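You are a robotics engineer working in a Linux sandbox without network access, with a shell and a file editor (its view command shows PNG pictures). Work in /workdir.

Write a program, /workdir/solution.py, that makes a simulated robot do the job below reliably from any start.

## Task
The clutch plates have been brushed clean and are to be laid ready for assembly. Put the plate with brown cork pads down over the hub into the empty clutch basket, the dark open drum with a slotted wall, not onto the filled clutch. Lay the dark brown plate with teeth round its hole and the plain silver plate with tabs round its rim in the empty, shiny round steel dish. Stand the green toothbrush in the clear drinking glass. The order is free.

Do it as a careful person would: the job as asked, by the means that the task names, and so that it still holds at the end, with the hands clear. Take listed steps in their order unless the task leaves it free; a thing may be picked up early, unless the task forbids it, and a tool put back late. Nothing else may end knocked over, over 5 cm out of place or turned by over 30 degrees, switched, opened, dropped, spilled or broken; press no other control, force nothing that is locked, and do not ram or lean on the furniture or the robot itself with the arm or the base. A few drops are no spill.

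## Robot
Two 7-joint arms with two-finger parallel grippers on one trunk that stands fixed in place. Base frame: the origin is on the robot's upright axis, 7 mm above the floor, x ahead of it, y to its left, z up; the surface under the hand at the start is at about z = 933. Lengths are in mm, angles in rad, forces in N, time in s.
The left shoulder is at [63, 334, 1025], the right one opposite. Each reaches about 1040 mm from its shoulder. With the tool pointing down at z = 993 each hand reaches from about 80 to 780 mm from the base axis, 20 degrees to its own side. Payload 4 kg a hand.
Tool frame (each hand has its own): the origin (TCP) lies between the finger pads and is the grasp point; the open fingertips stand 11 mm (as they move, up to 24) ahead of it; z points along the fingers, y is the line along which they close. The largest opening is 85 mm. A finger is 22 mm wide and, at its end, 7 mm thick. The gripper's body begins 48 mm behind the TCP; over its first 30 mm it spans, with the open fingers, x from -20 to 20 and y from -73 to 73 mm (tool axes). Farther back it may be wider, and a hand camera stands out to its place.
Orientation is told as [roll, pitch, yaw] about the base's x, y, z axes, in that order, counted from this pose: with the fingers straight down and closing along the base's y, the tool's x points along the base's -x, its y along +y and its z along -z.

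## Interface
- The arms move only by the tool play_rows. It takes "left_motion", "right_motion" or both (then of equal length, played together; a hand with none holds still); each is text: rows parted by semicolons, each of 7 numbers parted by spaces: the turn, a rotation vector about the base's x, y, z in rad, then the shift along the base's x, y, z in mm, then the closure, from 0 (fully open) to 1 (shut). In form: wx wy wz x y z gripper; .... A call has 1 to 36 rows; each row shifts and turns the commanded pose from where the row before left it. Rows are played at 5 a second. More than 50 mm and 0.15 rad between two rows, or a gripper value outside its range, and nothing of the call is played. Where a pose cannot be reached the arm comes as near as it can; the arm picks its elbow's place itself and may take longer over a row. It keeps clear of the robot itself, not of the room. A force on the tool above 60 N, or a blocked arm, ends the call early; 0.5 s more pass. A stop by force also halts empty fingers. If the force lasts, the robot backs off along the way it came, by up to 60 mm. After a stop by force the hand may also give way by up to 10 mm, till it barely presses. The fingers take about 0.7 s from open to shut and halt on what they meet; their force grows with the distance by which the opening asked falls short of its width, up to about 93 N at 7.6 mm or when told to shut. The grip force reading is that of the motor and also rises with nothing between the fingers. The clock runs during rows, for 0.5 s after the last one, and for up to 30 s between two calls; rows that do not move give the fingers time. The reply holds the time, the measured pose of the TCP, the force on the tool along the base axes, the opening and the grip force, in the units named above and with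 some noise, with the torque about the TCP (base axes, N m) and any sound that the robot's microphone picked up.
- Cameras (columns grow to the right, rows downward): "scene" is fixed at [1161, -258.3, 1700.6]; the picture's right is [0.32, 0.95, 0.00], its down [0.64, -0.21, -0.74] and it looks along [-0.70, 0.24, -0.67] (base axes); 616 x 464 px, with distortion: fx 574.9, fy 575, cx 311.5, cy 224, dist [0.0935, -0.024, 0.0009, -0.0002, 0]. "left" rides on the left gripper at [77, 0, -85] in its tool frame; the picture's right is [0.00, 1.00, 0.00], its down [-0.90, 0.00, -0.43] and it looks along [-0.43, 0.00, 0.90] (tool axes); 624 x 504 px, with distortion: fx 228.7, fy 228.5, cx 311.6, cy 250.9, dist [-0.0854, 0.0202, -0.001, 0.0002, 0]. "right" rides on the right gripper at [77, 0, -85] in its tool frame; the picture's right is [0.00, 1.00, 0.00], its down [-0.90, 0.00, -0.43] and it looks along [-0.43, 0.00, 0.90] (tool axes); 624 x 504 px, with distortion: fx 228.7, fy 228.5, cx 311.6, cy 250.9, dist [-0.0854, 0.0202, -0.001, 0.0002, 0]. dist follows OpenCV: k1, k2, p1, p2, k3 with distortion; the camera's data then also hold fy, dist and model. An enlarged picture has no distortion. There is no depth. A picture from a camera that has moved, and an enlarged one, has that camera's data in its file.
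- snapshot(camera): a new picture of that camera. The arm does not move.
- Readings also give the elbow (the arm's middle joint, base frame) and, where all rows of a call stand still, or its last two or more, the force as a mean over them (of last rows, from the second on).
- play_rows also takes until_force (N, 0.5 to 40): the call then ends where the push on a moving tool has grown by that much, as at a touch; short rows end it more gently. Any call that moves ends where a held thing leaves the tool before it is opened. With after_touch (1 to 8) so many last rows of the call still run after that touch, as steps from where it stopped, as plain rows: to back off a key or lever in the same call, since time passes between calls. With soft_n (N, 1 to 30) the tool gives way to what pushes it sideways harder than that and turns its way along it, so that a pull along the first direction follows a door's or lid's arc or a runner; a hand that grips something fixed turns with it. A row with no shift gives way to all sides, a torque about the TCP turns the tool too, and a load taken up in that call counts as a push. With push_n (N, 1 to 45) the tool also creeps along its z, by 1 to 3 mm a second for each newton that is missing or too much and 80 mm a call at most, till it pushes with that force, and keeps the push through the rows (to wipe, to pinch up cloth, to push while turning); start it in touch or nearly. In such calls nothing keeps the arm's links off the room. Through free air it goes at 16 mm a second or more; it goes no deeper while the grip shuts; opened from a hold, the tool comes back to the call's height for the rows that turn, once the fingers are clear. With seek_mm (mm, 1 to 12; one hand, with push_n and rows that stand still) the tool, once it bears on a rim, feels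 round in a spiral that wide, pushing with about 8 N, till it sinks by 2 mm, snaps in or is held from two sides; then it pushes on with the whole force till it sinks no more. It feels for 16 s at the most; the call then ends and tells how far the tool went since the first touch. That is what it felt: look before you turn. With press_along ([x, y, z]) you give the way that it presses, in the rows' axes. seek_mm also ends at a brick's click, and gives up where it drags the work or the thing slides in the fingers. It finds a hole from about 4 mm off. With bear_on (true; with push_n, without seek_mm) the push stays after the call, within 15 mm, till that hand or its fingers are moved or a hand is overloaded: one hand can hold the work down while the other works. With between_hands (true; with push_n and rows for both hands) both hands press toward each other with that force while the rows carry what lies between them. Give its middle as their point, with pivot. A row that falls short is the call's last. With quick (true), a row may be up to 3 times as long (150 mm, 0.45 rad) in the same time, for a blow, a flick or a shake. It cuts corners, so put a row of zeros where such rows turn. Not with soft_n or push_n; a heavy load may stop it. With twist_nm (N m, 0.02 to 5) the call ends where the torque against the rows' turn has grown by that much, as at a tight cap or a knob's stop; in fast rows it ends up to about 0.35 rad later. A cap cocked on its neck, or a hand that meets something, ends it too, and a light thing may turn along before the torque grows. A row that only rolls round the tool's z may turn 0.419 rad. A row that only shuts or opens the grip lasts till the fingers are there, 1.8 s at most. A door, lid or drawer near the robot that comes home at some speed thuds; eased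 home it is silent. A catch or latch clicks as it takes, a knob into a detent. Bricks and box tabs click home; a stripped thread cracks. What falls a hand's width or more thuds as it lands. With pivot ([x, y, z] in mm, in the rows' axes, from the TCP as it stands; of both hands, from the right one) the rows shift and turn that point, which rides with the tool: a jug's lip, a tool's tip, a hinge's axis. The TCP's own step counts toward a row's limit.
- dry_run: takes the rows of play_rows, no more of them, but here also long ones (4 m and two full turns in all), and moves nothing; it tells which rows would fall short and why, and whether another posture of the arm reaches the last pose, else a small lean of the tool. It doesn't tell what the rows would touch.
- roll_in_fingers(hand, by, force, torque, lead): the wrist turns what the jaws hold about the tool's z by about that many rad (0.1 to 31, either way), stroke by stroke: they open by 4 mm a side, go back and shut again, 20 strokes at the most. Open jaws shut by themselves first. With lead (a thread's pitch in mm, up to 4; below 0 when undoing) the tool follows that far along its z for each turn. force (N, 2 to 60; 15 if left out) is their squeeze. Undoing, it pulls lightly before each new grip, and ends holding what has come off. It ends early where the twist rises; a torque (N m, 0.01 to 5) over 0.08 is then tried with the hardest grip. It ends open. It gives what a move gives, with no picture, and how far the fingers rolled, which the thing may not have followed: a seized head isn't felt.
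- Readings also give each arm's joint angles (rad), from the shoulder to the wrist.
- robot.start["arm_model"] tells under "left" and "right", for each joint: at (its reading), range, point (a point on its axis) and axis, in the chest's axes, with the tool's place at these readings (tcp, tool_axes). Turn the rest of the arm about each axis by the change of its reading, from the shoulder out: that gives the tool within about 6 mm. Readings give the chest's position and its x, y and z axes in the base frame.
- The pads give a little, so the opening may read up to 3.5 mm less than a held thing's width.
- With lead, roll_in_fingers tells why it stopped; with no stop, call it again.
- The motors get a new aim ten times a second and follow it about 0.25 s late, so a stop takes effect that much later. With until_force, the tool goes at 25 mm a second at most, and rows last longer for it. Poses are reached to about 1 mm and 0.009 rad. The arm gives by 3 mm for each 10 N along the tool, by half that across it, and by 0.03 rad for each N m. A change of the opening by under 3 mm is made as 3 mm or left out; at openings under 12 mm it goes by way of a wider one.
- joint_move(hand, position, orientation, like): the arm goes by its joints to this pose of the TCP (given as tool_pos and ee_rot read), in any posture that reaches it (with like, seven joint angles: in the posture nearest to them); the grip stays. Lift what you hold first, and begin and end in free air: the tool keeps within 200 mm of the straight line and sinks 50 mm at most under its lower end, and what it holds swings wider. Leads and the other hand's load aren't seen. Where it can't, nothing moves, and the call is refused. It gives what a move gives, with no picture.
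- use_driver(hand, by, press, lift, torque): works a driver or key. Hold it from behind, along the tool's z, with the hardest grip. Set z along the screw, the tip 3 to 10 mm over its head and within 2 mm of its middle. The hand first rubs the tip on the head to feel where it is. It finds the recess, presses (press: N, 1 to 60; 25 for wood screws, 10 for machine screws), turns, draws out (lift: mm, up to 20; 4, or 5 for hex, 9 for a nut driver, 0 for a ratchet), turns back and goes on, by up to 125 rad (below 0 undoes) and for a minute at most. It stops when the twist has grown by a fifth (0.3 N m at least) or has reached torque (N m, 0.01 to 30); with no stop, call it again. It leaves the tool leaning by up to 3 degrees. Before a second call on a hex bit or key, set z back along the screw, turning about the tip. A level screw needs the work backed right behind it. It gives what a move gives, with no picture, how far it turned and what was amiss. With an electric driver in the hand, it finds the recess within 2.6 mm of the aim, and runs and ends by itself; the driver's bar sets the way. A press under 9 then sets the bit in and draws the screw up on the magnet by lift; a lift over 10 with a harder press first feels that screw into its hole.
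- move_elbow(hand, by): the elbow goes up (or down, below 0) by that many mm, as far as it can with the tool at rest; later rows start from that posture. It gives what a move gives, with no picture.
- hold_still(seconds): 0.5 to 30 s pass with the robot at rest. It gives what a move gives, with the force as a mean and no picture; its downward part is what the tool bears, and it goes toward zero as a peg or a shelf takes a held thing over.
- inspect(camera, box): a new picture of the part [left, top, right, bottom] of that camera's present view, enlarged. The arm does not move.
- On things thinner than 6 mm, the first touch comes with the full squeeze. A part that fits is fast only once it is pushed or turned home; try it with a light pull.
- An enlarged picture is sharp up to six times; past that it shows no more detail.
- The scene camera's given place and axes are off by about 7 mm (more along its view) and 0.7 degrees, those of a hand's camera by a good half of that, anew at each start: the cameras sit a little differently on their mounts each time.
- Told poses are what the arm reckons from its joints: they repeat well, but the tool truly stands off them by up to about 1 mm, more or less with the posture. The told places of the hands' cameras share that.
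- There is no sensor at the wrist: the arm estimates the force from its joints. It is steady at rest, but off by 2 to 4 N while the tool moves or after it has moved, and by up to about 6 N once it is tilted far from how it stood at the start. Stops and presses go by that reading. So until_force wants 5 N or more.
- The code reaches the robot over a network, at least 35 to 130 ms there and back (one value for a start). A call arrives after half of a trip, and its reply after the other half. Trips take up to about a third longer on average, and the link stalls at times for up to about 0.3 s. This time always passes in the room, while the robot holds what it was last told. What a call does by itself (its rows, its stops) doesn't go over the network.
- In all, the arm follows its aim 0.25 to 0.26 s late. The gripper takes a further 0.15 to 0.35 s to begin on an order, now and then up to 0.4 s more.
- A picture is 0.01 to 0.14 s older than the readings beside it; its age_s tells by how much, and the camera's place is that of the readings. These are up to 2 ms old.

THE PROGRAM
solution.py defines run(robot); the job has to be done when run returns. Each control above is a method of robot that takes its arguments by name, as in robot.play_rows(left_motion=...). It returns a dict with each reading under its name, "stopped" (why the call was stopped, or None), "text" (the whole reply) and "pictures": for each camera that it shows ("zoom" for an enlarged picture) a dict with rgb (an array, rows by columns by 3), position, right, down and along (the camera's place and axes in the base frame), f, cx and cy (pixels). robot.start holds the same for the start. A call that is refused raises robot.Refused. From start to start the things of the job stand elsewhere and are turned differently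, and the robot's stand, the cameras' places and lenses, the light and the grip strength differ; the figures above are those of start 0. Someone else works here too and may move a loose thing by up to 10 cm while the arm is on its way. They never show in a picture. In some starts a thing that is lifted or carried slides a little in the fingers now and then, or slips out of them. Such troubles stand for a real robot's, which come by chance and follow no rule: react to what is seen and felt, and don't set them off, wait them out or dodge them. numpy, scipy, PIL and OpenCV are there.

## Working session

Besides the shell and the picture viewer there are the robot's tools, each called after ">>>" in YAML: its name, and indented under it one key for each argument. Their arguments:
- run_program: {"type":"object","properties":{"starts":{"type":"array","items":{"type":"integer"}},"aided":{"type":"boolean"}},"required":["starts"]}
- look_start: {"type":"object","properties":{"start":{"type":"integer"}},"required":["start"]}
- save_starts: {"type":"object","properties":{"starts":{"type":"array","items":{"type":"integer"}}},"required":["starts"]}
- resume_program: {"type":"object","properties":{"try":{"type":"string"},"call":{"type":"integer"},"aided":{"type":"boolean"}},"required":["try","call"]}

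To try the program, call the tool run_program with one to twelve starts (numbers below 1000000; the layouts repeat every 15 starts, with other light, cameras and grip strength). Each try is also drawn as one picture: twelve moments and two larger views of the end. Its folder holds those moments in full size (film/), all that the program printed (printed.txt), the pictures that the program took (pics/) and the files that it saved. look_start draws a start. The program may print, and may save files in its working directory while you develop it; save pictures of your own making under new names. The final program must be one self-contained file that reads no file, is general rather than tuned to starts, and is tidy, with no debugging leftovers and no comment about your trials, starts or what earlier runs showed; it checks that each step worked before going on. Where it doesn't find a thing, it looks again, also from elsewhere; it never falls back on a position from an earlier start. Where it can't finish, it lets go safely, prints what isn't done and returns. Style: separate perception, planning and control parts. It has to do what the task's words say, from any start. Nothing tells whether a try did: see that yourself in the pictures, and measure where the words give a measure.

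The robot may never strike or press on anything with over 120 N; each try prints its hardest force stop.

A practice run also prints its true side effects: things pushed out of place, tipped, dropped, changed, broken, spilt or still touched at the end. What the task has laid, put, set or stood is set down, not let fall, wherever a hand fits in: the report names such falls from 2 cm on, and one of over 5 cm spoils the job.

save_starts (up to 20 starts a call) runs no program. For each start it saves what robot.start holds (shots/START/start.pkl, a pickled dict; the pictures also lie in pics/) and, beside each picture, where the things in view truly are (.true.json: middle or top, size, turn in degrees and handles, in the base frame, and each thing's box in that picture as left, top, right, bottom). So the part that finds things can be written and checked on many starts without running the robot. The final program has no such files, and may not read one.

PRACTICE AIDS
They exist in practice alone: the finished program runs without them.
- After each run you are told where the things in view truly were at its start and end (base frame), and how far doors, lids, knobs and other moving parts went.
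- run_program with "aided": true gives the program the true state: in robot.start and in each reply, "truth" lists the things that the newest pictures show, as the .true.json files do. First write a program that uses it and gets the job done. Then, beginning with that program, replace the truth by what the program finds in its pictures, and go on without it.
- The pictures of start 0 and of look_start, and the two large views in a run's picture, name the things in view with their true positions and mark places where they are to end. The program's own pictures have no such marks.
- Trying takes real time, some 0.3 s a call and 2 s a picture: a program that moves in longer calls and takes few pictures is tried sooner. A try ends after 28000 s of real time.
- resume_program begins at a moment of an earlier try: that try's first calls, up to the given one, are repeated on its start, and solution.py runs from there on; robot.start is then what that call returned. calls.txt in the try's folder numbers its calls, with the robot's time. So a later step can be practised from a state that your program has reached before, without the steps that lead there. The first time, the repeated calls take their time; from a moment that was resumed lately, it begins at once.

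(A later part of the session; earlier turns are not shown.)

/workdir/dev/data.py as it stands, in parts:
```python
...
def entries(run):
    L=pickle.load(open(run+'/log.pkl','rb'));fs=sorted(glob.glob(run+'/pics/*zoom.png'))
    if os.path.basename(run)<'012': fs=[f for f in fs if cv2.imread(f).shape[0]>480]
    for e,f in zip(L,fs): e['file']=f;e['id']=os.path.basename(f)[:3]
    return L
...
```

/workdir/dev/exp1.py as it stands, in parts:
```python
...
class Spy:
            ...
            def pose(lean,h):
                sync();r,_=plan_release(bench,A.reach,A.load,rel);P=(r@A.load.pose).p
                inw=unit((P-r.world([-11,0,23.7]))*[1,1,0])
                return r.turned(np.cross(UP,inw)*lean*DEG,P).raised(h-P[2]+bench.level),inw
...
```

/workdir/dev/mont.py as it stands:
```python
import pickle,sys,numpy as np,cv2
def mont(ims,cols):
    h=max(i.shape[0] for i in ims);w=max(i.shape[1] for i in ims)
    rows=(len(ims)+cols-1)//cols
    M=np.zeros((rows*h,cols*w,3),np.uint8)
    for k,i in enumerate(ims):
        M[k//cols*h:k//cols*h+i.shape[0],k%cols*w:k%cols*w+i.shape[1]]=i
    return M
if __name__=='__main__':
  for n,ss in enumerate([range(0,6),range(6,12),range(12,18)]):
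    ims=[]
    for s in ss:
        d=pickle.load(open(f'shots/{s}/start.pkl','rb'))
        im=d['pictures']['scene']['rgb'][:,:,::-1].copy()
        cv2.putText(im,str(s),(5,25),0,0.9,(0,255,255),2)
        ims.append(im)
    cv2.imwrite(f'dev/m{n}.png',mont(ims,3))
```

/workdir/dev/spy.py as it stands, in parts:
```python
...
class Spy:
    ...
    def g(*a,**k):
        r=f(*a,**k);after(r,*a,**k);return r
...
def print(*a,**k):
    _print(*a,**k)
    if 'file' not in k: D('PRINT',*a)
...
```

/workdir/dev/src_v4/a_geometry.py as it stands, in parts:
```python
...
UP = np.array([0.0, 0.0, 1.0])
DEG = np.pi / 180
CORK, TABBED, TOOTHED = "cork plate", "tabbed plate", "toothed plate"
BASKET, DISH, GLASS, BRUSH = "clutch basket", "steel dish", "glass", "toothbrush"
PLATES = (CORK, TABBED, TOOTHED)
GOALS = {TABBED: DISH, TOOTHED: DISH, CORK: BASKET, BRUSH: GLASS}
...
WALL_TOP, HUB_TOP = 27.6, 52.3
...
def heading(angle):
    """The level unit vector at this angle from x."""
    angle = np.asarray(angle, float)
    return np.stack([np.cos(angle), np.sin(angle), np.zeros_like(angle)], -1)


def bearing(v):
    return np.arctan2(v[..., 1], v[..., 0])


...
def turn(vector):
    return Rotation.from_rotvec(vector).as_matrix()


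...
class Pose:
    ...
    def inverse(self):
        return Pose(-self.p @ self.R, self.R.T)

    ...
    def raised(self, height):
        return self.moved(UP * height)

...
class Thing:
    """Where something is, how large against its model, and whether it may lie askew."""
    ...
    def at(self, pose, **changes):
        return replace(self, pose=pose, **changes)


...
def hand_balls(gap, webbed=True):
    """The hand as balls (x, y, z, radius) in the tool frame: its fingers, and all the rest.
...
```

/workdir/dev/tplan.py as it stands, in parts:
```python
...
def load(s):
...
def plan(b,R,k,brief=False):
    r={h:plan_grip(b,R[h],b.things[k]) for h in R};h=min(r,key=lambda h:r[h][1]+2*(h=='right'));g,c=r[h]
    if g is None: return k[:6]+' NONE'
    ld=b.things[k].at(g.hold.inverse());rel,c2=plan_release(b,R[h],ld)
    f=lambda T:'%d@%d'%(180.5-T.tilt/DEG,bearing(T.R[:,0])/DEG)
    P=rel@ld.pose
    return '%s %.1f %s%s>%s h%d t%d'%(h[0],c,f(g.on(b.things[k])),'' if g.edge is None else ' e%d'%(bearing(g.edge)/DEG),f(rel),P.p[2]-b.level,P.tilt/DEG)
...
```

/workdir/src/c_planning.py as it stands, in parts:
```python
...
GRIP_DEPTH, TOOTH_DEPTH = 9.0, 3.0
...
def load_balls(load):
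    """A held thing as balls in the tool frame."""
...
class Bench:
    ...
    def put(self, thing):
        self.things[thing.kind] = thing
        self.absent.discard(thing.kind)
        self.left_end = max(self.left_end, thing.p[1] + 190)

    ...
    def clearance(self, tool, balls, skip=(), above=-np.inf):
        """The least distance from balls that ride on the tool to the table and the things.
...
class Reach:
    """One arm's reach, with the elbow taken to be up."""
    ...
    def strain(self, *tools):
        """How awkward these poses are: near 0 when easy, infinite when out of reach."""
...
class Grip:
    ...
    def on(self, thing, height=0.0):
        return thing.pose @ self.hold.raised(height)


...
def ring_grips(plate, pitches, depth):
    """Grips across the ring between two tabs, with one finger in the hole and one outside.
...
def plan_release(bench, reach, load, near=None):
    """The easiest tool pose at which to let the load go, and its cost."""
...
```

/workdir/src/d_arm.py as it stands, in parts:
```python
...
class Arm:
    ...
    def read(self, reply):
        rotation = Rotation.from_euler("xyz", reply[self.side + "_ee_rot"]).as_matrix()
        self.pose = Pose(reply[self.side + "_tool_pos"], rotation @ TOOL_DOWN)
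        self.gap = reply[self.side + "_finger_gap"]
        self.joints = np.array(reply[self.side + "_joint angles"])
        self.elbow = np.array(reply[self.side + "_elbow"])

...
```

```bash
cd /workdir && cat src/d_arm.py; cat dev/build.sh; cat dev/x_near.py; ls dev
```

```text
# ======================================================================================
# Control
# ======================================================================================

TOOL_DOWN = np.diag([-1.0, 1.0, -1.0])
WIDE_OPEN = 85.0


class Setback(Exception):
    """A step did not work. The task may be taken up again."""


class Impasse(Setback):
    """A setback that is likely to come again as long as nothing changes."""


class OutOfReach(Setback):
    """The arm fell short of a pose."""


class Arm:
    """Moves one arm, and keeps its measured pose, its commanded pose and what it holds."""

    def __init__(self, robot, side):
        self.robot, self.side = robot, side
        self.reach = Reach(robot.start, side)
        self.outward = np.sign(self.reach.shoulder[1])
        self.read(robot.start)
        self.aim, self.opening = self.pose, min(self.gap, WIDE_OPEN)
        self.load = None

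    def read(self, reply):
        rotation = Rotation.from_euler("xyz", reply[self.side + "_ee_rot"]).as_matrix()
        self.pose = Pose(reply[self.side + "_tool_pos"], rotation @ TOOL_DOWN)
        self.gap = reply[self.side + "_finger_gap"]
        self.joints = np.array(reply[self.side + "_joint angles"])
        self.elbow = np.array(reply[self.side + "_elbow"])

    def holds(self):
        return self.gap > self.opening + 2.5

    def balls(self):
        parts = hand_balls(self.opening)
        return np.vstack(parts + (load_balls(self.load),) if self.load else parts)

    def play(self, poses, **options):
        """Go through closely spaced poses. Tells whether a touch ended the move."""
        for first in range(0, len(poses), 36):
            rows, last = [], self.aim
            for pose in poses[first:first + 36]:
                row = [*turn_vector(pose.R @ last.R.T), *(pose.p - last.p),
                       1 - self.opening / WIDE_OPEN]
                rows.append(" ".join(f"{value:.5f}" for value in row))
                last = pose
            reply = self.robot.play_rows(**{self.side + "_motion": ";".join(rows)}, **options)
            self.read(reply)
            stop, short = reply["stopped"], any("out of reach" in key for key in reply)
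            self.aim = self.pose if stop or short else last
            if short:
                raise OutOfReach("the arm fell short of a pose")
            if stop and "as much as was asked" not in stop:
                raise Setback(stop.split(";")[0])
            if stop:
                return True
        return False

    def path(self, goals, step=None):
        """Closely spaced poses along straight lines; with a load they are closer."""
        step = step or (28.0 if self.load else 44.0)
        poses = [self.aim]
        for goal in goals:
            for finer in (1, 1.5, 2.5, 5):
                line = self.reach.line(poses[-1], goal, step / finer, 0.135 / finer)
                if norm(np.diff([pose.p for pose in poses[-1:] + line], axis=0)).max() < 47:
                    break
            poses += line
        return poses[1:]

    def move(self, *goals, step=None, **options):
        return self.play(self.path(goals, step), **options)

    def travel(self, bench, goal):
        """Go over the things to a pose, and unwind the joints if they get near their ends."""
        if self.load or abs(self.joints[[2, 4]]).max() < 1.9:
            with suppress(OutOfReach):
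                return self.go_in_stages(bench, goal)
        self.unwind(bench)
        return self.go_in_stages(bench, goal)

    def go_in_stages(self, bench, goal):
        """Turning drags the elbow aside and down, so it is lifted again on the way."""
        route = plan_route(bench, self.reach, self.aim, goal, self.balls(), self.load)
        for poses in self.reach.stages(self.aim, self.path(route)):
            self.play(poses)
            if self.reach.swivel(self.pose, self.elbow) > 28 * DEG:
                with suppress(self.robot.Refused):
                    self.read(self.robot.move_elbow(hand=self.side, by=400))
                    self.aim = self.pose

    def unwind(self, bench):
        """Go up to where the joints can swing into their middle posture, and let them."""
        azimuth = np.clip(bearing(self.aim.p - self.reach.shoulder), -1, 1)
        upright = upright_pose(bench, self.reach, azimuth)
        with suppress(OutOfReach):
            self.go_in_stages(bench, upright)
        self.read(self.robot.joint_move(
            hand=self.side, position=(upright.p + 130 * heading(azimuth)).tolist(),
            orientation=Rotation.from_matrix(upright.R @ TOOL_DOWN).as_euler("xyz").tolist(),
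            like=[float(-self.outward * azimuth), 0.35, 0, 0.9, 0, 1.9, 0]))
        self.aim = self.pose

    def settle(self, goal):
        """Go to a pose close by, aiming off by as much as the arm hangs back."""
        for _ in range(3):
            if norm(goal.p - self.pose.p) < 0.35 and self.pose.angle_to(goal) < 0.005:
                break
            aim = Pose(self.aim.p + goal.p - self.pose.p, goal.R @ self.pose.R.T @ self.aim.R)
            self.move(aim, step=5)

    def feel(self, goal, step=1.5, force=6.0):
        """Creep toward a pose. Tells whether the tool touched something on the way.

        The force reading drifts, so a stop counts only if another go gets no further.
        """
        for go in range(8):
            before = self.pose
            if not self.move(goal, step=step, until_force=force):
                return False
            if go and norm(goal.p - before.p) - norm(goal.p - self.pose.p) < 0.5:
                break
        return True

    def set_fingers(self, opening, pose=None):
        self.opening = opening
        self.play([pose or self.aim] * 3)


#!/bin/bash
cd /workdir; cat src/*.py > solution.py; for f in "$@"; do cat dev/$f.py >> solution.py; done; python3 -m py_compile solution.py && wc -l solution.py
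# experiment: let each plate go once, close to its goal
_rng=np.random.default_rng();_done=set();_tr=Arm.travel;_LIMIT=1100
def _drop(self,bench,goal):
    if not self.load or self.load.kind in _done: return _tr(self,bench,goal)
    k=self.load.kind
    path=self.path(plan_route(bench,self.reach,self.aim,goal,self.balls(),self.load),step=8)
    want=_rng.uniform(10,100) if k==CORK else _rng.uniform(28,80)
    d=[norm(((t@self.load.pose).p-bench.things[GOALS[k]].p)[:2]) for t in path]
    i=min(len(d)-1,([x<want for x in d]+[True]).index(True))
    self.play(path[:i+1]);o=self.opening;_done.add(k)
    self.set_fingers(self.gap+9);self.set_fingers(o)
    raise Setback('FORCED DROP at %d'%d[i])
Arm.travel=_drop
_wa=Worker.work_at
Worker.work_at=lambda s,k,n:_wa(s,k,n) if k in PLATES else None
for _n in('draw_in','ease_in'): wrapf(Worker,_n,lambda r,w,t,n=_n:D(n.upper(),err(t)))
a.png
b.png
base.py
blocks.pkl
build.sh
data.py
ed.py
exp1.py
gl.py
gl2.py
ik.py
inhand.py
js.py
lib.py
lint.py
m0.png
m1.png
m2.png
meas.py
mont.py
moved.py
mp.py
plan_new.txt
plan_old.txt
scans.pkl
sheet.py
show.py
slips.py
spy.py
src_v1
src_v2
src_v3
src_v4
sum.py
t.py
t1.py
t2.py
t3.py
t4.py
t5.py
t6.py
t7.py
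t8.py
tblock.py
tdrop.py
tik.py
tmove.py
tplan.py
tr.py
trials.py
troute.py
troute2.py
wr.py
x_brush.py
x_drop.py
x_el.py
x_hang.py
x_near.py
x_pinch.py
x_trial.py
```

```bash
cd /workdir && ls runs/032_start47 runs/032_start47/film | head -40; ls runs/032_start47/pics | tail -12; cat dev/show.py; cat dev/tplan.py; cat dev/tdrop.py; cat dev/spy.py
```

```text
runs/032_start47:
calls.txt
debug.txt
film
film.png
log.pkl
pics
printed.txt
solution.py
trace.pkl

runs/032_start47/film:
00_0s.png
01_31s.png
02_48s.png
03_71s.png
04_96s.png
05_120s.png
06_142s.png
07_184s.png
08_232s.png
09_288s.png
10_339s.png
11_405s.png
321_zoom.json
321_zoom.png
328_zoom.json
328_zoom.png
330_zoom.json
330_zoom.png
332_zoom.json
332_zoom.png
334_zoom.json
334_zoom.png
336_zoom.json
336_zoom.png
exec(open('/workdir/dev/data.py').read())
# usage: show.py cols run:n run:n ...
ims=[]
for a in sys.argv[2:]:
    run,ns=a.split(':');L=entries('runs/'+run)
    for n in ns.split(','):
        e=[e for e in L if e['n']==int(n)][0];v=view_of(e,Pose(*e['corr']))
        ms=[Match(v,Thing(c[1],Pose(*c[7]),c[4]),OUTLINES[c[1]].slack) for c in e['calls'] if c[7]]
        ims.append(draw(v,ms,run+' '+n+' '+e['label'][:20]))
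c=int(sys.argv[1]);ims=[cv2.resize(i,(500,403)) for i in ims]
while len(ims)%c: ims.append(ims[0]*0)
cv2.imwrite('dev/a.png',np.vstack([np.hstack(ims[i:i+c]) for i in range(0,len(ims),c)]))
exec(open('/workdir/dev/data.py').read())
NAMES={'cork-lined clutch plate':CORK,'tabbed clutch plate':TABBED,'toothed clutch plate':TOOTHED,'empty clutch basket':BASKET,'steel parts dish':DISH,'green toothbrush':BRUSH,'tumbler':GLASS}
def load(s):
    L=[]
    for q in (s,s+15):
      for f in glob.glob(f'shots/{q}/pics/*.true.json'): L=json.load(open(f))['things']+L
    T={}
    for o in L:
        k=NAMES.get(o['name'])
        if 'offcut' in o['name']: k='sq' if o['size'][2]>47 else 'lo'
        if k: T[k]=Thing(k,Pose(o['centre'][:2]+[o['foot_top_z'][0]],turn(UP*o['yaw']*DEG)),o['size'][0]/111.6 if k==CORK else o['size'][1]/109.6 if k==BASKET else 1)
    st=pickle.load(open(f'shots/{s}/start.pkl','rb'))
    b=Bench(T[CORK].p[2]);b.things=T
    if BASKET not in T: T[BASKET]=Thing(BASKET,Pose([707,42,b.level],turn(UP*28*DEG)),T[CORK].scale)
    if 'sq' not in T: T['sq']=Thing('sq',Pose(T[TABBED].p+[30,8,-50]))
    b.add_block(T.pop('sq').pose,(66,66,50));b.add_block(T.pop('lo').pose,(81,46,45))
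    [b.put(t) for t in list(T.values())]
    return st,b
def plan(b,R,k,brief=False):
    r={h:plan_grip(b,R[h],b.things[k]) for h in R};h=min(r,key=lambda h:r[h][1]+2*(h=='right'));g,c=r[h]
    if g is None: return k[:6]+' NONE'
    ld=b.things[k].at(g.hold.inverse());rel,c2=plan_release(b,R[h],ld)
    f=lambda T:'%d@%d'%(180.5-T.tilt/DEG,bearing(T.R[:,0])/DEG)
    P=rel@ld.pose
    return '%s %.1f %s%s>%s h%d t%d'%(h[0],c,f(g.on(b.things[k])),'' if g.edge is None else ' e%d'%(bearing(g.edge)/DEG),f(rel),P.p[2]-b.level,P.tilt/DEG)
if __name__=='__main__':
  for s in range(15):
    st,b=load(s);R={h:Reach(st,h) for h in('left','right')};t=time.time()
    out=[plan(b,R,k) for k in GOALS]
    print(s,'%.1fs'%(time.time()-t),' | '.join(out))
__name__='x';exec(open('/workdir/dev/tplan.py').read())
import collections,multiprocessing as mp
def one(i):
    rg=np.random.default_rng(i);s=i%15;st,b=load(s);RR={h:Reach(st,h) for h in('left','right')};k=(TABBED,TOOTHED,CORK)[i//15%3]
    if k!=TABBED: b.put(b.things[TABBED].at(Pose(b.things[DISH].p+UP*14)))
    t=b.things[k];g=b.things[GOALS[k]]
    while True:
        p=t.p+(g.p-t.p)*rg.uniform(.2,1)+rg.normal(0,45,3);p[2]=b.level
        q=t.at(Pose(p,turn(UP*rg.uniform(0,7))))
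        if b.clearance(q.pose.raised(-1),load_balls(t.at(Pose(np.zeros(3)))),[k],b.level)>0 and b.beyond_things(p)<25: break
    b.put(q);return k,s,np.int32(p-g.p)[:2].tolist(),plan(b,RR,k)
with mp.get_context('fork').Pool(os.cpu_count()) as P: pass
out=[one(i) for i in range(int(sys.argv[1]),int(sys.argv[2]))]
for k in PLATES:
    print(k,collections.Counter('NONE' if 'NONE' in o[3] else o[3][0]+o[3].split()[2].split('@')[0]+' '+o[3].split()[-2] for o in out if o[0]==k))
print([o[:3] for o in out if 'NONE' in o[3]])

# ---- development wrapper ----
import pickle, sys, time as _time
_NAMES={'cork-lined clutch plate':CORK,'tabbed clutch plate':TABBED,'toothed clutch plate':TOOTHED,'empty clutch basket':BASKET,'steel parts dish':DISH,'green toothbrush':BRUSH,'tumbler':GLASS}
np.set_printoptions(precision=1,suppress=True)
_LIMIT=520
class Spy:
    def __init__(s,robot):
        s.r=robot;s.start=robot.start;s.Refused=robot.Refused;s.T={};s.note(robot.start);s.n=0;s.last=robot.start
    def note(s,r):
        for o in r.get('truth') or []:
            k=_NAMES.get(o['name'],o['name'])
            if 'offcut' in o['name']: k='square' if max(o['size'])<150 else 'long'
            if 'centre' in o: s.T[k]=o
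    def __getattr__(s,n):
        def f(**kw):
            if s.last['clock']>_LIMIT: raise SystemError('time limit')
            s.n+=1;r=getattr(s.r,n)(**kw);s.note(r)
            if 'clock' in r: s.last=r
            if 'left_elbow' in r:
                fr=sys._getframe(1);lab=[]
                while fr:
                    if fr.f_code.co_name not in('g','play','move'): lab.append(fr.f_code.co_name)
                    fr=fr.f_back
                _TR.append(dict(n=s.n,call=n,kw=kw,lab='<'.join(lab[:5]),r={k:v for k,v in r.items() if k not in('pictures','truth')}));pickle.dump(_TR,open('trace.pkl','wb'))
            ex=[k for k in r if k not in s.start and 'times' not in k and 'mean' not in k]
            if n=='joint_move' or (r['stopped'] and 'was asked' not in r['stopped']) or any('reach' in k or 'sound' in k or 'hear' in k for k in ex): D('  !',n,str(r['stopped'])[:70],[(k[:50],str(r[k])[:100]) for k in ex if 'allow' not in k and 'stopped' not in k])
            return r
        return f
    def thing(s,k):
        o=s.T[k];return Thing(k,Pose(o['centre'][:2]+[o['foot_top_z'][0] if o['tilt']<2 else o['centre'][2]-1],turn(UP*o['yaw']*DEG)))
_F=open('debug.txt','w');_LOG=[];_S=[];_TR=[]
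def D(*a): print('%5.1f #%d'%(_S[0].last['clock'],_S[0].n),*a,file=_F,flush=True)
def err(t):
    s='%s %d,%d,%d t%.0f s%.3f'%(t.kind[:6],*t.p,t.pose.tilt/DEG,t.scale)
    if t.kind in _S[0].T:
        q=_S[0].thing(t.kind);s+=' E %.1f,%.1f,%.1f y%.0f T%d'%(*(t.p-q.p),wrap(t.pose.yaw-q.pose.yaw,OUTLINES[t.kind].period or 1e-6)/DEG,_S[0].T[t.kind]['tilt'])
    return s
def wrapf(owner,name,after):
    f=owner[name] if isinstance(owner,dict) else getattr(owner,name)
    def g(*a,**k):
        r=f(*a,**k);after(r,*a,**k);return r
    owner.__setitem__(name,g) if isinstance(owner,dict) else setattr(owner,name,g)
def _view(v,eye,point,radius):
    A=eye.arm;fr=sys._getframe(2);lab=[]
    while fr and len(lab)<4:
        if fr.f_code.co_name not in('g','close_up'): lab.append(fr.f_code.co_name)
        fr=fr.f_back
    _LOG.append(dict(n=_S[0].n,label='<'.join(lab),T=dict(_S[0].T),p=A.pose.p,R=A.pose.R,gap=A.gap,point=point,radius=radius,corr=(eye.correction.p,eye.correction.R),load=A.load and (A.load.kind,A.load.p,A.load.pose.R,A.load.scale),calls=[]))
def _call(name):
    def after(m,view,t,*a,**k):
        _LOG[-1]['calls'].append((name,t.kind,t.p,t.pose.R,t.scale,a,k,m and (m.thing.p,m.thing.pose.R)));pickle.dump(_LOG,open('log.pkl','wb'))
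        (m or not _LOG[-1]['label'].startswith('scan')) and D(' ',name[:8],'[%s]'%_LOG[-1]['label'].split('<')[0],'sup %.2f vis %.2f %s'%(m.support,m.shown.mean(),err(m.thing)) if m else 'NONE '+err(t))
    return after
wrapf(Eye,'view',_view);wrapf(Eye,'from_afar',lambda v,e,t:_view(v,e,t.p,0))
wrapf(globals(),'follow_goal',lambda r,v,g:D('  goal',err(r) if r else 'NONE','unseen' if r is g else ''))
for _n in('recognise','follow'): wrapf(globals(),_n,_call(_n))
wrapf(globals(),'standing_share',lambda r,*a:D('  stands',r))
wrapf(globals(),'is_filled',lambda r,*a:r and D('  filled'))
wrapf(Bench,'add_block',lambda r,b,p,z:D(' block',p.p,int(p.yaw/DEG),np.array(z),[(o['centre'],o['yaw']) for k,o in _S[0].T.items() if k in('square','long') and norm(o['centre']-p.p)<100]))
wrapf(Bench,'set_level',lambda r,b,l:D('level',err(b.things[BASKET]),[(e.correction.p,turn_vector(e.correction.R)/DEG*10) for e in _S[1].scout.eyes.values() if e.calibrated]))
wrapf(Scout,'is_real',lambda r,s,a,m:r or D('  UNREAL',err(m.thing)))
wrapf(globals(),'place_bar',lambda r,v,b,l:D('  bar3d',len(v),err(r) if r else 'NONE',_S[0].T.get(BRUSH,{}).get('foot_top_z')))
wrapf(Worker,'__init__',lambda r,w,*a:_S.append(w))
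wrapf(Worker,'touch_down',lambda t,w,*a:D(' touch',w.arm.side,'pitch %d'%(180.5-w.arm.pose.tilt/DEG),err(t)))
wrapf(Worker,'draw_over_edge',lambda t,w,p,g:D(' drawn depth %.1f'%(g.on(t).p[2]-w.arm.pose.p[2]),err(t),'margin',[round(-float(box(*np.array(o['size'][:2])/2,99)(Pose(o['centre'],turn(UP*o['yaw']*DEG)).local(t.p)[None])[0]),1) for k,o in _S[0].T.items() if k in('square','long') and norm(o['centre']-t.p)<110]))
wrapf(Worker,'pick',lambda t,w,*a:D('picked gap',w.arm.gap,'force',_S[0].last[w.arm.side+'_finger_force']))
_K=[];wrapf(Bench,'put',lambda r,b,t:_K.append(t))
wrapf(Worker,'let_go',lambda t,w,*a:D('let go',err(_K[-1])))
_run=run;_print=print
def print(*a,**k):
    _print(*a,**k)
    if 'file' not in k: D('PRINT',*a)
def run(robot):
    _S.append(Spy(robot))
    try: _run(_S[0])
    except SystemError: print('TIME LIMIT')
    D('cpu',_time.process_time())
```

View /workdir/runs/032_start47/film.png

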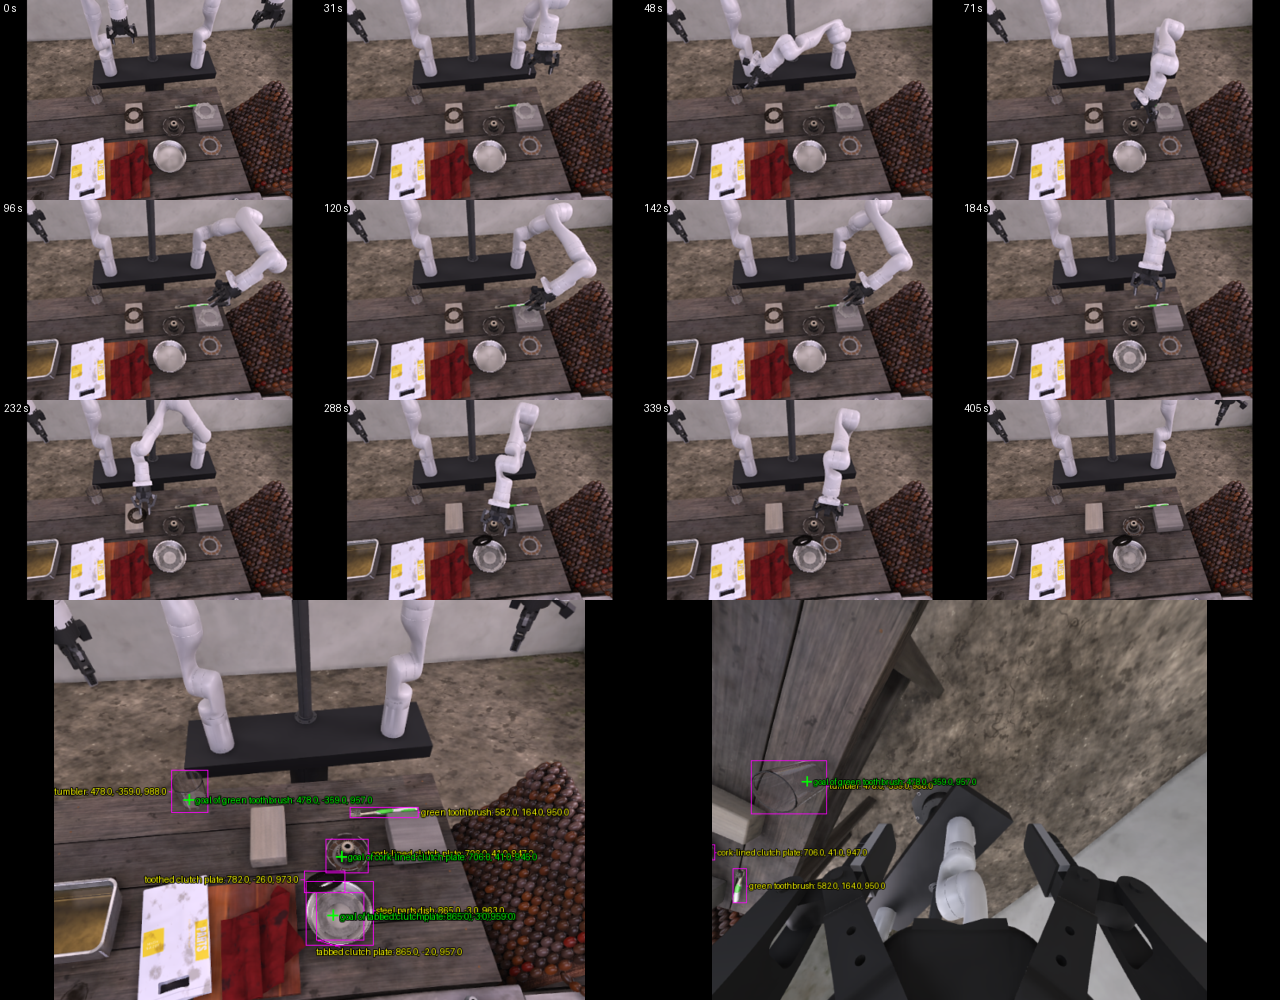

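View /workdir/runs/032_start47/pics/336_zoom.png

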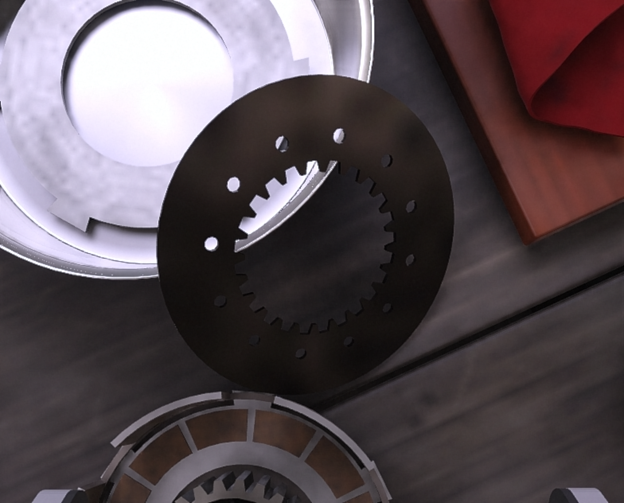

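```bash
cd /workdir && cat dev/data.py | head -30; nproc; cat > dev/tlean.py <<'EOF'
__name__='x';exec(open('/workdir/dev/tplan.py').read())
import collections
def one(i):
    rg=np.random.default_rng(i);s=i%15;st,b=load(s);RR={h:Reach(st,h) for h in('left','right')};k=(TOOTHED,TABBED,TOOTHED,CORK)[i//15%4]
    if k!=TABBED: b.put(b.things[TABBED].at(Pose(b.things[DISH].p+UP*14)))
    t=b.things[k];on=GOALS[k] if k==CORK or rg.random()<.75 else BASKET;g=b.things[on]
    rim,top=(74,42) if on==DISH else (55,WALL_TOP)
    while True:
        az=bearing(t.p-g.p)+rg.normal(0,.7);tilt=rg.uniform(26 if on==DISH else 17,50)*DEG
        out=heading(az);foot=g.p+out*(rim+top/np.tan(tilt))
        p=foot+50*(-out*np.cos(tilt)+UP*np.sin(tilt))+UP
        q=t.at(Pose(p,turn(np.cross(UP,out)*tilt)@turn(UP*rg.uniform(0,7))),askew=True)
        if top/np.sin(tilt)>52 and b.clearance(q.pose,load_balls(t.at(Pose(np.zeros(3)))),[k,on],b.level)>0: break
    b.put(q);return k,s,on[:6],int(az/DEG),int(tilt/DEG),plan(b,RR,k)
t0=time.time()
out=[one(i) for i in range(int(sys.argv[1]),int(sys.argv[2]))]
for k in PLATES:
    print(k,collections.Counter('NONE' if 'NONE' in o[-1] else o[-1][0]+str(int(float(o[-1].split()[1])//5*5)) for o in out if o[0]==k))
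print([o[:-1] for o in out if 'NONE' in o[-1]],time.time()-t0)
EOF
dev/build.sh; python3 dev/tlean.py 0 120
```

```text
import pickle,json,glob,time,sys,os
for f in ('a_geometry','b_perception','c_planning'): exec(open('/workdir/src/%s.py'%f).read())
sys.path.insert(0,'/workdir/dev')
from mont import mont
def readpic(f):
    c=json.load(open(f[:-4]+'.json'));c={k:(np.array(v) if isinstance(v,list) else v) for k,v in c.items()};c['rgb']=cv2.imread(f)[:,:,::-1].copy();return c
def true_thing(e,k):
    o=e['T'][k]
    return Thing(k,Pose(o['centre'][:2]+[o['foot_top_z'][0]],turn(UP*o['yaw']*DEG)),o['size'][0]/111.6 if k==CORK else o['size'][1]/109.6 if k==BASKET else 1)
def entries(run):
    L=pickle.load(open(run+'/log.pkl','rb'));fs=sorted(glob.glob(run+'/pics/*zoom.png'))
    if os.path.basename(run)<'012': fs=[f for f in fs if cv2.imread(f).shape[0]>480]
    for e,f in zip(L,fs): e['file']=f;e['id']=os.path.basename(f)[:3]
    return L
def view_of(e,corr=None):
    b=np.vstack(hand_balls(e["gap"],webbed=False));b[:,:3]=Pose(e['p'],e['R']).world(b[:,:3])
    return View(readpic(e['file']),corr or Pose(np.zeros(3)),b)
def draw(v,ms=(),txt='',gamma=0.7):
    im=((v.rgb[:,:,::-1]/255)**gamma*255).astype(np.uint8).copy();im[v.free<.5,0]=160
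    for m in ms:
        u=v.project(m.thing.pose.world(OUTLINES[m.thing.kind].edges[:,:3]*m.thing.scale))
        for p,ok in zip(u,m.borne_out): cv2.circle(im,tuple(int(x) for x in np.clip(p*8,-9999,9999)),6,(0,255,0) if ok else (0,0,255),-1,cv2.LINE_AA,3)
    cv2.putText(im,txt,(5,20),0,.6,(0,255,255),2);return im
np.set_printoptions(precision=2,suppress=True,linewidth=200)
2
1916 solution.py
cork plate Counter({'l0': 29, 'l10': 1})
tabbed plate Counter({'l0': 21, 'l10': 4, 'r10': 2, 'r0': 2, 'NONE': 1})
toothed plate Counter({'l0': 48, 'r0': 9, 'l10': 3})
[('tabbed plate', 11, 'steel ', 16, 27)] 89.56516027450562
```

```bash
cd /workdir && cat > dev/t9.py <<'EOF'
__name__='x';exec(open('/workdir/dev/tplan.py').read())
L=entries('runs/032_start47');c=[c for e in L for c in e['calls'] if c[1]==TOOTHED and c[7]][-1]
st,b=load(2);RR={h:Reach(st,h) for h in('left','right')}
print(b.level,{k:t.p for k,t in b.things.items()})
t=Thing(TOOTHED,Pose(*c[7]).raised(b.level-942),c[4]);t.askew=True;b.put(t);print(t.p,t.pose.R[:,2])
b.put(b.things[TABBED].at(Pose(b.things[DISH].p+UP*14)))
print(plan(b,RR,TOOTHED))
for h,R in RR.items():
  for deg in (5,10,15,20,30,40,50):
    rows=[]
    for g,out in ring_grips(t,{deg:0},GRIP_DEPTH):
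        T=[g.on(t),g.on(t,-g.depth)]
        s=R.strain(*T,g.on(t,60),T[1].raised(60))
        if s<np.inf:
            f,r=hand_balls(g.opening)
            room=min(min(b.clearance(x,f,[t.kind],t.p[2]+10),b.clearance(x,r,[t.kind])) for x in T)
            rel=plan_release(b,R,t.at(g.hold.inverse()))[1] if room>3 else None
            rows.append((int(bearing(out)/DEG),round(s,1),round(room,1),rel and round(rel,1)))
    print(h,deg,[tuple(map(lambda x:x if x is None else float(x),r)) for r in rows])
EOF
python3 dev/t9.py
```

```text
942.0 {'cork plate': array([821., 205., 942.]), 'toothed plate': array([ 631., -157.,  987.]), 'steel dish': array([865.,  -3., 942.]), 'tabbed plate': array([651., 214., 992.]), 'toothbrush': array([582., 163., 942.]), 'glass': array([ 477., -359.,  942.]), 'clutch basket': array([707.,  42., 942.])}
[782.98 -26.   972.31] [-0.59 -0.15  0.8 ]
toothe NONE
left 5 [(41.0, 0.8, -3.7, None), (58.0, 0.6, -2.8, None), (72.0, 0.5, -1.8, None), (86.0, 0.4, -1.5, None), (98.0, 0.4, -1.9, None), (98.0, 2.5, -1.6, None), (110.0, 0.4, -8.2, None), (110.0, 1.7, -7.5, None), (122.0, 0.5, -14.9, None), (122.0, 1.2, -15.1, None), (135.0, 0.7, -19.3, None), (135.0, 0.9, -19.3, None), (150.0, 1.0, -18.0, None), (150.0, 0.6, -20.0, None), (166.0, 1.3, -4.8, None), (166.0, 0.5, -10.8, None), (-175.0, 1.7, 5.3, inf), (-175.0, 0.4, -1.4, None), (-156.0, 0.4, 9.4, inf), (-138.0, 0.5, 10.7, inf), (-121.0, 0.6, 2.0, None), (-107.0, 0.7, -1.0, None), (-93.0, 0.9, 6.0, inf), (-81.0, 1.1, 2.0, None), (23.0, 1.0, -3.7, None)]
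left 10 [(41.0, 0.5, -3.1, None), (58.0, 0.3, -2.1, None), (72.0, 0.3, -1.6, None), (86.0, 0.2, -1.8, None), (98.0, 0.3, -1.8, None), (110.0, 0.4, -10.8, None), (122.0, 0.5, -15.3, None), (122.0, 1.4, -15.4, None), (135.0, 0.8, -19.5, None), (135.0, 0.9, -19.8, None), (150.0, 1.1, -17.4, None), (150.0, 0.6, -19.0, None), (166.0, 1.6, -3.9, None), (166.0, 0.4, -10.3, None), (-175.0, 0.3, -4.7, None), (-156.0, 0.3, 8.8, inf), (-138.0, 0.3, 9.5, inf), (-121.0, 0.3, 4.7, inf), (-107.0, 0.4, -0.7, None), (-93.0, 0.5, 3.6, inf), (-81.0, 0.8, 2.3, None), (-69.0, 1.1, -1.3, None), (4.0, 1.0, -3.8, None), (23.0, 0.7, -3.2, None)]
left 15 [(41.0, 0.3, -2.4, None), (58.0, 0.2, -2.0, None), (72.0, 0.1, -1.8, None), (86.0, 0.2, -1.0, None), (98.0, 0.2, -1.2, None), (110.0, 0.3, -13.5, None), (122.0, 0.5, -15.7, None), (122.0, 1.6, -14.5, None), (135.0, 0.8, -19.9, None), (135.0, 1.0, -18.9, None), (150.0, 1.3, -15.4, None), (150.0, 0.6, -19.4, None), (166.0, 0.3, -13.3, None), (-175.0, 0.2, -8.0, None), (-156.0, 0.2, 6.6, inf), (-138.0, 0.1, 8.0, inf), (-121.0, 0.2, 7.6, inf), (-107.0, 0.2, -1.1, None), (-93.0, 0.3, -2.3, None), (-81.0, 0.6, 2.8, None), (-69.0, 0.9, -0.7, None), (4.0, 0.7, -3.6, None), (23.0, 0.4, -2.7, None)]
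left 20 [(41.0, 0.2, -1.8, None), (58.0, 0.1, -1.6, None), (72.0, 0.1, -1.1, None), (86.0, 0.2, -1.2, None), (98.0, 0.3, -3.2, None), (110.0, 0.4, -14.3, None), (122.0, 0.6, -16.0, None), (135.0, 0.9, -20.5, None), (135.0, 1.0, -17.7, None), (150.0, 1.4, -13.7, None), (150.0, 0.5, -20.3, None), (166.0, 0.3, -15.2, None), (-175.0, 0.2, -11.2, None), (-156.0, 0.2, 1.9, None), (-138.0, 0.2, 6.1, inf), (-121.0, 0.1, 8.9, inf), (-107.0, 0.2, -0.3, None), (-93.0, 0.2, -7.4, None), (-81.0, 0.4, 3.3, inf), (-69.0, 0.8, 0.0, None), (-13.0, 1.0, -3.7, None), (4.0, 0.5, -3.3, None), (23.0, 0.3, -2.1, None)]
left 30 [(41.0, 0.6, -1.8, None), (58.0, 0.4, -3.4, None), (72.0, 0.3, -11.7, None), (86.0, 0.4, -1.6, None), (98.0, 0.5, -8.1, None), (110.0, 0.6, -16.1, None), (122.0, 0.7, -15.9, None), (135.0, 1.1, -20.6, None), (135.0, 1.4, -17.1, None), (150.0, 0.6, -20.7, None), (166.0, 0.3, -18.1, None), (-175.0, 0.3, -15.1, None), (-156.0, 0.6, -10.6, None), (-138.0, 0.5, -5.7, None), (-121.0, 0.3, -5.7, None), (-107.0, 0.3, -0.4, None), (-93.0, 0.3, -11.8, None), (-81.0, 0.4, -8.4, None), (-69.0, 0.7, -8.0, None), (-57.0, 1.3, -9.6, None), (-13.0, 0.9, -3.7, None), (4.0, 0.4, -3.7, None), (23.0, 0.3, -2.7, None)]
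left 40 [(41.0, 1.9, -2.0, None), (58.0, 0.8, -17.6, None), (72.0, 0.7, -18.8, None), (86.0, 0.7, -16.9, None), (98.0, 0.7, -18.0, None), (110.0, 0.8, -15.4, None), (122.0, 0.9, -18.3, None), (135.0, 1.4, -21.2, None), (150.0, 0.8, -20.8, None), (166.0, 0.4, -20.1, None), (-175.0, 0.7, -17.8, None), (-138.0, 1.2, -19.3, None), (-121.0, 0.6, -17.6, None), (-107.0, 0.6, -5.6, None), (-93.0, 0.6, -12.9, None), (-81.0, 0.6, -23.5, None), (-69.0, 0.8, -21.6, None), (-57.0, 1.4, -23.6, None), (-13.0, 0.9, -3.6, None), (4.0, 0.4, -4.0, None), (23.0, 0.8, -3.4, None)]
left 50 [(58.0, 1.1, -18.3, None), (72.0, 1.0, -24.4, None), (86.0, 1.0, -31.2, None), (98.0, 1.0, -23.5, None), (110.0, 1.0, -19.3, None), (122.0, 1.1, -45.8, None), (135.0, 1.7, -43.2, None), (150.0, 1.1, -21.4, None), (166.0, 0.7, -22.3, None), (-175.0, 1.1, -23.5, None), (-138.0, 1.4, -33.4, None), (-121.0, 0.9, -30.4, None), (-107.0, 0.9, -20.8, None), (-93.0, 0.9, -21.9, None), (-81.0, 0.8, -36.4, None), (-69.0, 0.9, -44.9, None), (-13.0, 1.1, -3.3, None), (4.0, 0.6, -4.0, None), (23.0, 1.3, -6.3, None)]
right 5 [(41.0, 0.5, -3.7, None), (41.0, 0.8, -4.1, None), (58.0, 0.4, -2.8, None), (58.0, 1.0, -3.3, None), (72.0, 0.3, -1.8, None), (72.0, 1.2, -1.8, None), (86.0, 0.2, -1.5, None), (86.0, 1.6, -1.4, None), (98.0, 0.1, -1.9, None), (98.0, 2.0, -1.6, None), (110.0, 0.1, -8.2, None), (122.0, 0.1, -14.9, None), (135.0, 0.2, -19.3, None), (135.0, 1.8, -19.3, None), (150.0, 0.2, -18.0, None), (150.0, 1.3, -20.0, None), (166.0, 0.2, -4.8, None), (166.0, 0.9, -10.8, None), (-175.0, 0.2, 5.3, inf), (-175.0, 0.7, -1.4, None), (-156.0, 0.2, 11.3, inf), (-156.0, 0.5, 9.4, inf), (-138.0, 0.3, 3.7, inf), (-138.0, 0.3, 10.7, inf), (-121.0, 0.5, -2.2, None), (-121.0, 0.2, 2.0, None), (-107.0, 0.9, 0.1, None), (-107.0, 0.2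, -1.0, None), (-93.0, 1.3, 6.4, inf), (-93.0, 0.1, 6.0, inf), (-81.0, 1.9, 2.5, None), (-81.0, 0.1, 2.0, None), (-69.0, 0.1, -1.6, None), (-57.0, 0.1, -1.8, None), (-44.0, 1.7, -1.9, None), (-44.0, 0.2, -1.5, None), (-29.0, 1.4, -3.1, None), (-29.0, 0.2, -2.6, None), (-13.0, 1.1, -4.0, None), (-13.0, 0.3, -3.6, None), (4.0, 0.9, -4.1, None), (4.0, 0.4, -3.8, None), (23.0, 0.7, -3.7, None), (23.0, 0.6, -4.0, None)]
right 10 [(41.0, 0.6, -3.1, None), (41.0, 0.9, -3.9, None), (58.0, 0.4, -2.1, None), (58.0, 1.2, -3.2, None), (72.0, 0.2, -1.6, None), (72.0, 1.5, -1.7, None), (86.0, 0.2, -1.8, None), (86.0, 1.9, -1.6, None), (98.0, 0.2, -1.8, None), (98.0, 2.4, -1.0, None), (110.0, 0.3, -10.8, None), (122.0, 0.3, -15.3, None), (135.0, 0.3, -19.5, None), (135.0, 2.0, -19.8, None), (150.0, 0.3, -17.4, None), (150.0, 1.5, -19.0, None), (166.0, 0.3, -3.9, None), (166.0, 1.1, -10.3, None), (-175.0, 0.3, 8.8, inf), (-175.0, 0.8, -4.7, None), (-156.0, 0.3, 5.0, inf), (-156.0, 0.6, 8.8, inf), (-138.0, 0.5, -0.4, None), (-138.0, 0.4, 9.5, inf), (-121.0, 0.7, -0.4, None), (-121.0, 0.3, 4.7, inf), (-107.0, 1.1, 5.1, inf), (-107.0, 0.3, -0.7, None), (-93.0, 1.5, 6.8, inf), (-93.0, 0.3, 3.6, inf), (-81.0, 2.2, 3.0, inf), (-81.0, 0.3, 2.3, None), (-69.0, 0.3, -1.3, None), (-57.0, 0.3, -1.4, None), (-44.0, 2.1, -1.7, None), (-44.0, 0.2, -1.8, None), (-29.0, 1.8, -3.0, None), (-29.0, 0.2, -1.9, None), (-13.0, 1.4, -3.9, None), (-13.0, 0.2, -3.0, None), (4.0, 1.1, -3.8, None), (4.0, 0.4, -3.3, None), (23.0, 0.8, -3.2, None), (23.0, 0.6, -3.7, None)]
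right 15 [(41.0, 0.6, -2.4, None), (41.0, 1.1, -3.8, None), (58.0, 0.4, -2.0, None), (58.0, 1.5, -3.2, None), (72.0, 0.3, -1.8, None), (86.0, 0.3, -1.0, None), (98.0, 0.4, -1.2, None), (110.0, 0.5, -13.5, None), (122.0, 0.7, -15.7, None), (135.0, 0.7, -19.9, None), (135.0, 2.3, -18.9, None), (150.0, 0.6, -15.4, None), (150.0, 1.7, -19.4, None), (166.0, 0.4, -2.7, None), (166.0, 1.2, -13.3, None), (-175.0, 0.4, 5.0, inf), (-175.0, 0.9, -8.0, None), (-156.0, 0.4, -1.4, None), (-156.0, 0.7, 6.6, inf), (-138.0, 0.6, -3.9, None), (-138.0, 0.6, 8.0, inf), (-121.0, 0.9, 0.1, None), (-121.0, 0.5, 7.6, inf), (-107.0, 1.3, 9.8, inf), (-107.0, 0.5, -1.1, None), (-93.0, 1.9, 7.2, inf), (-93.0, 0.5, -2.3, None), (-81.0, 2.6, 3.5, inf), (-81.0, 0.6, 2.8, None), (-69.0, 0.7, -0.7, None), (-57.0, 0.6, -0.7, None), (-44.0, 0.4, -1.6, None), (-29.0, 0.3, -1.9, None), (-13.0, 0.2, -2.3, None), (4.0, 1.3, -3.6, None), (4.0, 0.4, -2.7, None), (23.0, 0.9, -2.7, None), (23.0, 0.7, -3.5, None)]
right 20 [(41.0, 0.7, -1.8, None), (41.0, 1.3, -3.7, None), (58.0, 0.5, -1.6, None), (72.0, 0.4, -1.1, None), (86.0, 0.5, -1.2, None), (98.0, 0.6, -3.2, None), (110.0, 0.9, -14.3, None), (122.0, 1.5, -16.0, None), (135.0, 1.9, -20.5, None), (150.0, 1.0, -13.7, None), (150.0, 2.1, -20.3, None), (166.0, 0.7, -2.9, None), (166.0, 1.5, -15.2, None), (-175.0, 0.6, -0.7, None), (-175.0, 1.1, -11.2, None), (-156.0, 0.6, -6.8, None), (-156.0, 0.9, 1.9, None), (-138.0, 0.7, -5.8, None), (-138.0, 0.8, 6.1, inf), (-121.0, 1.1, -1.6, None), (-121.0, 0.7, 8.9, inf), (-107.0, 1.7, 10.2, inf), (-107.0, 0.7, -0.3, None), (-93.0, 0.8, -7.4, None), (-81.0, 1.0, 3.3, inf), (-69.0, 1.5, 0.0, None), (-57.0, 1.6, -1.5, None), (-44.0, 0.7, -0.8, None), (-29.0, 0.4, -1.5, None), (-13.0, 0.3, -1.9, None), (4.0, 0.5, -2.1, None),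 (23.0, 1.1, -2.1, None), (23.0, 0.8, -3.2, None)]
right 30 [(41.0, 0.9, -1.8, None), (58.0, 0.7, -3.4, None), (72.0, 0.8, -11.7, None), (86.0, 0.9, -1.6, None), (98.0, 1.1, -8.1, None), (110.0, 1.4, -16.1, None), (150.0, 1.6, -13.4, None), (166.0, 1.1, -9.7, None), (-175.0, 0.9, -5.5, None), (-175.0, 1.4, -15.1, None), (-156.0, 0.8, -12.9, None), (-156.0, 1.1, -10.6, None), (-138.0, 1.0, -7.3, None), (-138.0, 1.0, -5.7, None), (-121.0, 1.7, 1.0, None), (-121.0, 1.1, -5.7, None), (-107.0, 1.2, -0.4, None), (-93.0, 1.3, -11.8, None), (-81.0, 1.5, -8.4, None), (-44.0, 1.4, -1.6, None), (-29.0, 0.9, -1.8, None), (-13.0, 0.6, -1.8, None), (4.0, 0.6, -2.5, None), (23.0, 1.5, -2.7, None), (23.0, 1.1, -3.6, None)]
right 40 [(41.0, 1.2, -2.0, None), (58.0, 1.0, -17.6, None), (72.0, 1.1, -18.8, None), (86.0, 1.3, -16.9, None), (98.0, 1.5, -18.0, None), (110.0, 1.6, -15.4, None), (166.0, 1.4, -22.6, None), (-175.0, 1.1, -14.4, None), (-156.0, 1.0, -20.7, None), (-156.0, 1.3, -21.8, None), (-138.0, 1.5, -8.2, None), (-138.0, 1.2, -19.3, None), (-121.0, 1.3, -17.6, None), (-107.0, 1.5, -5.6, None), (-29.0, 1.3, -1.6, None), (-13.0, 0.9, -1.9, None), (4.0, 0.9, -3.2, None), (23.0, 1.5, -4.0, None)]
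right 50 [(41.0, 1.5, -13.3, None), (58.0, 1.2, -18.3, None), (72.0, 1.3, -24.4, None), (86.0, 1.6, -31.2, None), (166.0, 1.6, -29.4, None), (-175.0, 1.3, -21.2, None), (-156.0, 1.3, -21.5, None), (-156.0, 1.6, -24.9, None), (-138.0, 1.4, -33.4, None), (-121.0, 1.5, -30.4, None), (-29.0, 1.5, -4.8, None), (-13.0, 1.1, -2.2, None), (4.0, 1.1, -3.5, None)]
```

```bash
cd /workdir && cat dev/plan_new.txt; cat dev/ed.py; grep -h "DRAW_IN" -A6 runs/03*/debug.txt | cut -c1-170 | head -60
```

```text
0 3.1s l 2.5 30@-94 e176>30@-27 h22 t3 | l 2.8 30@-19 e86>30@-15 h20 t0 | l 11.1 45@34>45@-94 h43 t0 | l 1.6 12@118>50@-80 h96 t62
1 2.9s l 2.5 30@-89 e-180>30@-27 h22 t3 | l 2.8 30@-14 e91>30@-15 h20 t0 | l 10.6 45@47>45@-89 h43 t0 | l 1.7 180@-115>62@-69 h96 t62
2 2.9s l 4.1 40@-92 e178>40@-26 h22 t4 | l 4.0 40@-16 e88>40@-18 h22 t4 | l 11.9 45@-38>45@-32 h46 t0 | l 4.1 180@-91>60@-69 h94 t60
3 3.1s l 2.5 30@-90 e-180>30@-27 h22 t3 | l 2.8 30@-14 e90>30@-15 h20 t0 | l 11.5 45@81>45@-90 h45 t0 | l 0.7 25@-101>37@-90 h96 t62
4 3.5s l 2.5 30@-87 e-180>30@-17 h22 t4 | l 2.7 30@-11 e93>30@-5 h20 t0 | l 11.2 45@81>45@33 h44 t0 | l 1.6 12@105>50@-80 h96 t62
5 3.5s l 2.5 30@-96 e174>30@-37 h22 t4 | l 2.9 30@-21 e84>30@-24 h20 t0 | l 10.6 45@21>45@-96 h44 t0 | l 0.9 12@-76>50@-90 h96 t62
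6 2.8s l 2.6 30@-88 e-178>30@-37 h22 t4 | l 2.8 30@-12 e92>30@-34 h20 t0 | l 10.8 45@6>45@-88 h43 t0 | l 1.0 25@-91>37@-69 h96 t62
7 3.2s l 2.5 30@-93 e177>30@-27 h22 t3 | l 2.9 30@-17 e87>30@-15 h20 t0 | l 10.6 45@-18>45@-93 h43 t0 | l 1.1 12@89>50@-90 h96 t62
8 3.4s l 2.5 30@-88 e-180>30@-27 h22 t3 | l 2.7 30@-12 e92>30@-5 h20 t0 | l 10.7 45@52>45@-88 h45 t0 | l 2.1 12@123>50@-69 h96 t62
9 3.5s l 2.4 30@-89 e-179>30@-37 h22 t4 | l 2.9 30@-14 e91>30@-15 h20 t0 | l 10.8 45@36>45@-89 h45 t0 | l 1.4 180@-76>62@-90 h96 t62
10 3.0s l 2.5 30@-95 e-180>30@-27 h22 t3 | l 2.9 30@-20 e85>30@-15 h20 t0 | l 10.6 45@-64>45@-95 h43 t0 | l 1.4 180@63>62@-80 h96 t62
11 3.0s l 2.5 30@-89 e-179>30@-27 h22 t3 | l 3.0 30@-14 e91>30@-15 h20 t0 | l 10.6 45@-14>45@-89 h43 t0 | l 0.7 12@34>50@-90 h96 t62
12 3.2s l 2.5 30@-88 e-180>30@-27 h22 t3 | l 2.7 30@-12 e92>30@-5 h20 t0 | l 10.7 45@64>45@-88 h45 t0 | l 3.9 12@-88>48@-80 h94 t60
13 3.1s l 2.5 30@-87 e-177>30@-27 h22 t3 | l 2.8 30@-11 e93>30@-24 h20 t0 | l 10.7 45@-45>45@-87 h46 t0 | l 1.5 180@-100>62@-69 h96 t62
14 3.2s l 2.4 30@-85 e-175>30@-27 h22 t3 | l 2.8 30@-10 e95>30@-5 h20 t0 | l 10.5 45@22>45@-85 h45 t0 | l 1.5 12@100>50@-59 h96 t62
def sub(path,a,b,new):
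    s=open(path).read();i=s.index(a);j=s.index(b,i) if b else len(s)
    open(path,'w').write(s[:i]+new+s[j:])
def rep(path,a,b):
    s=open(path).read();assert s.count(a)==1,(a,s.count(a));open(path,'w').write(s.replace(a,b))
A,B,C,D,E=['/workdir/src/'+n+'.py' for n in ('a_geometry','b_perception','c_planning','d_arm','e_job')]
```

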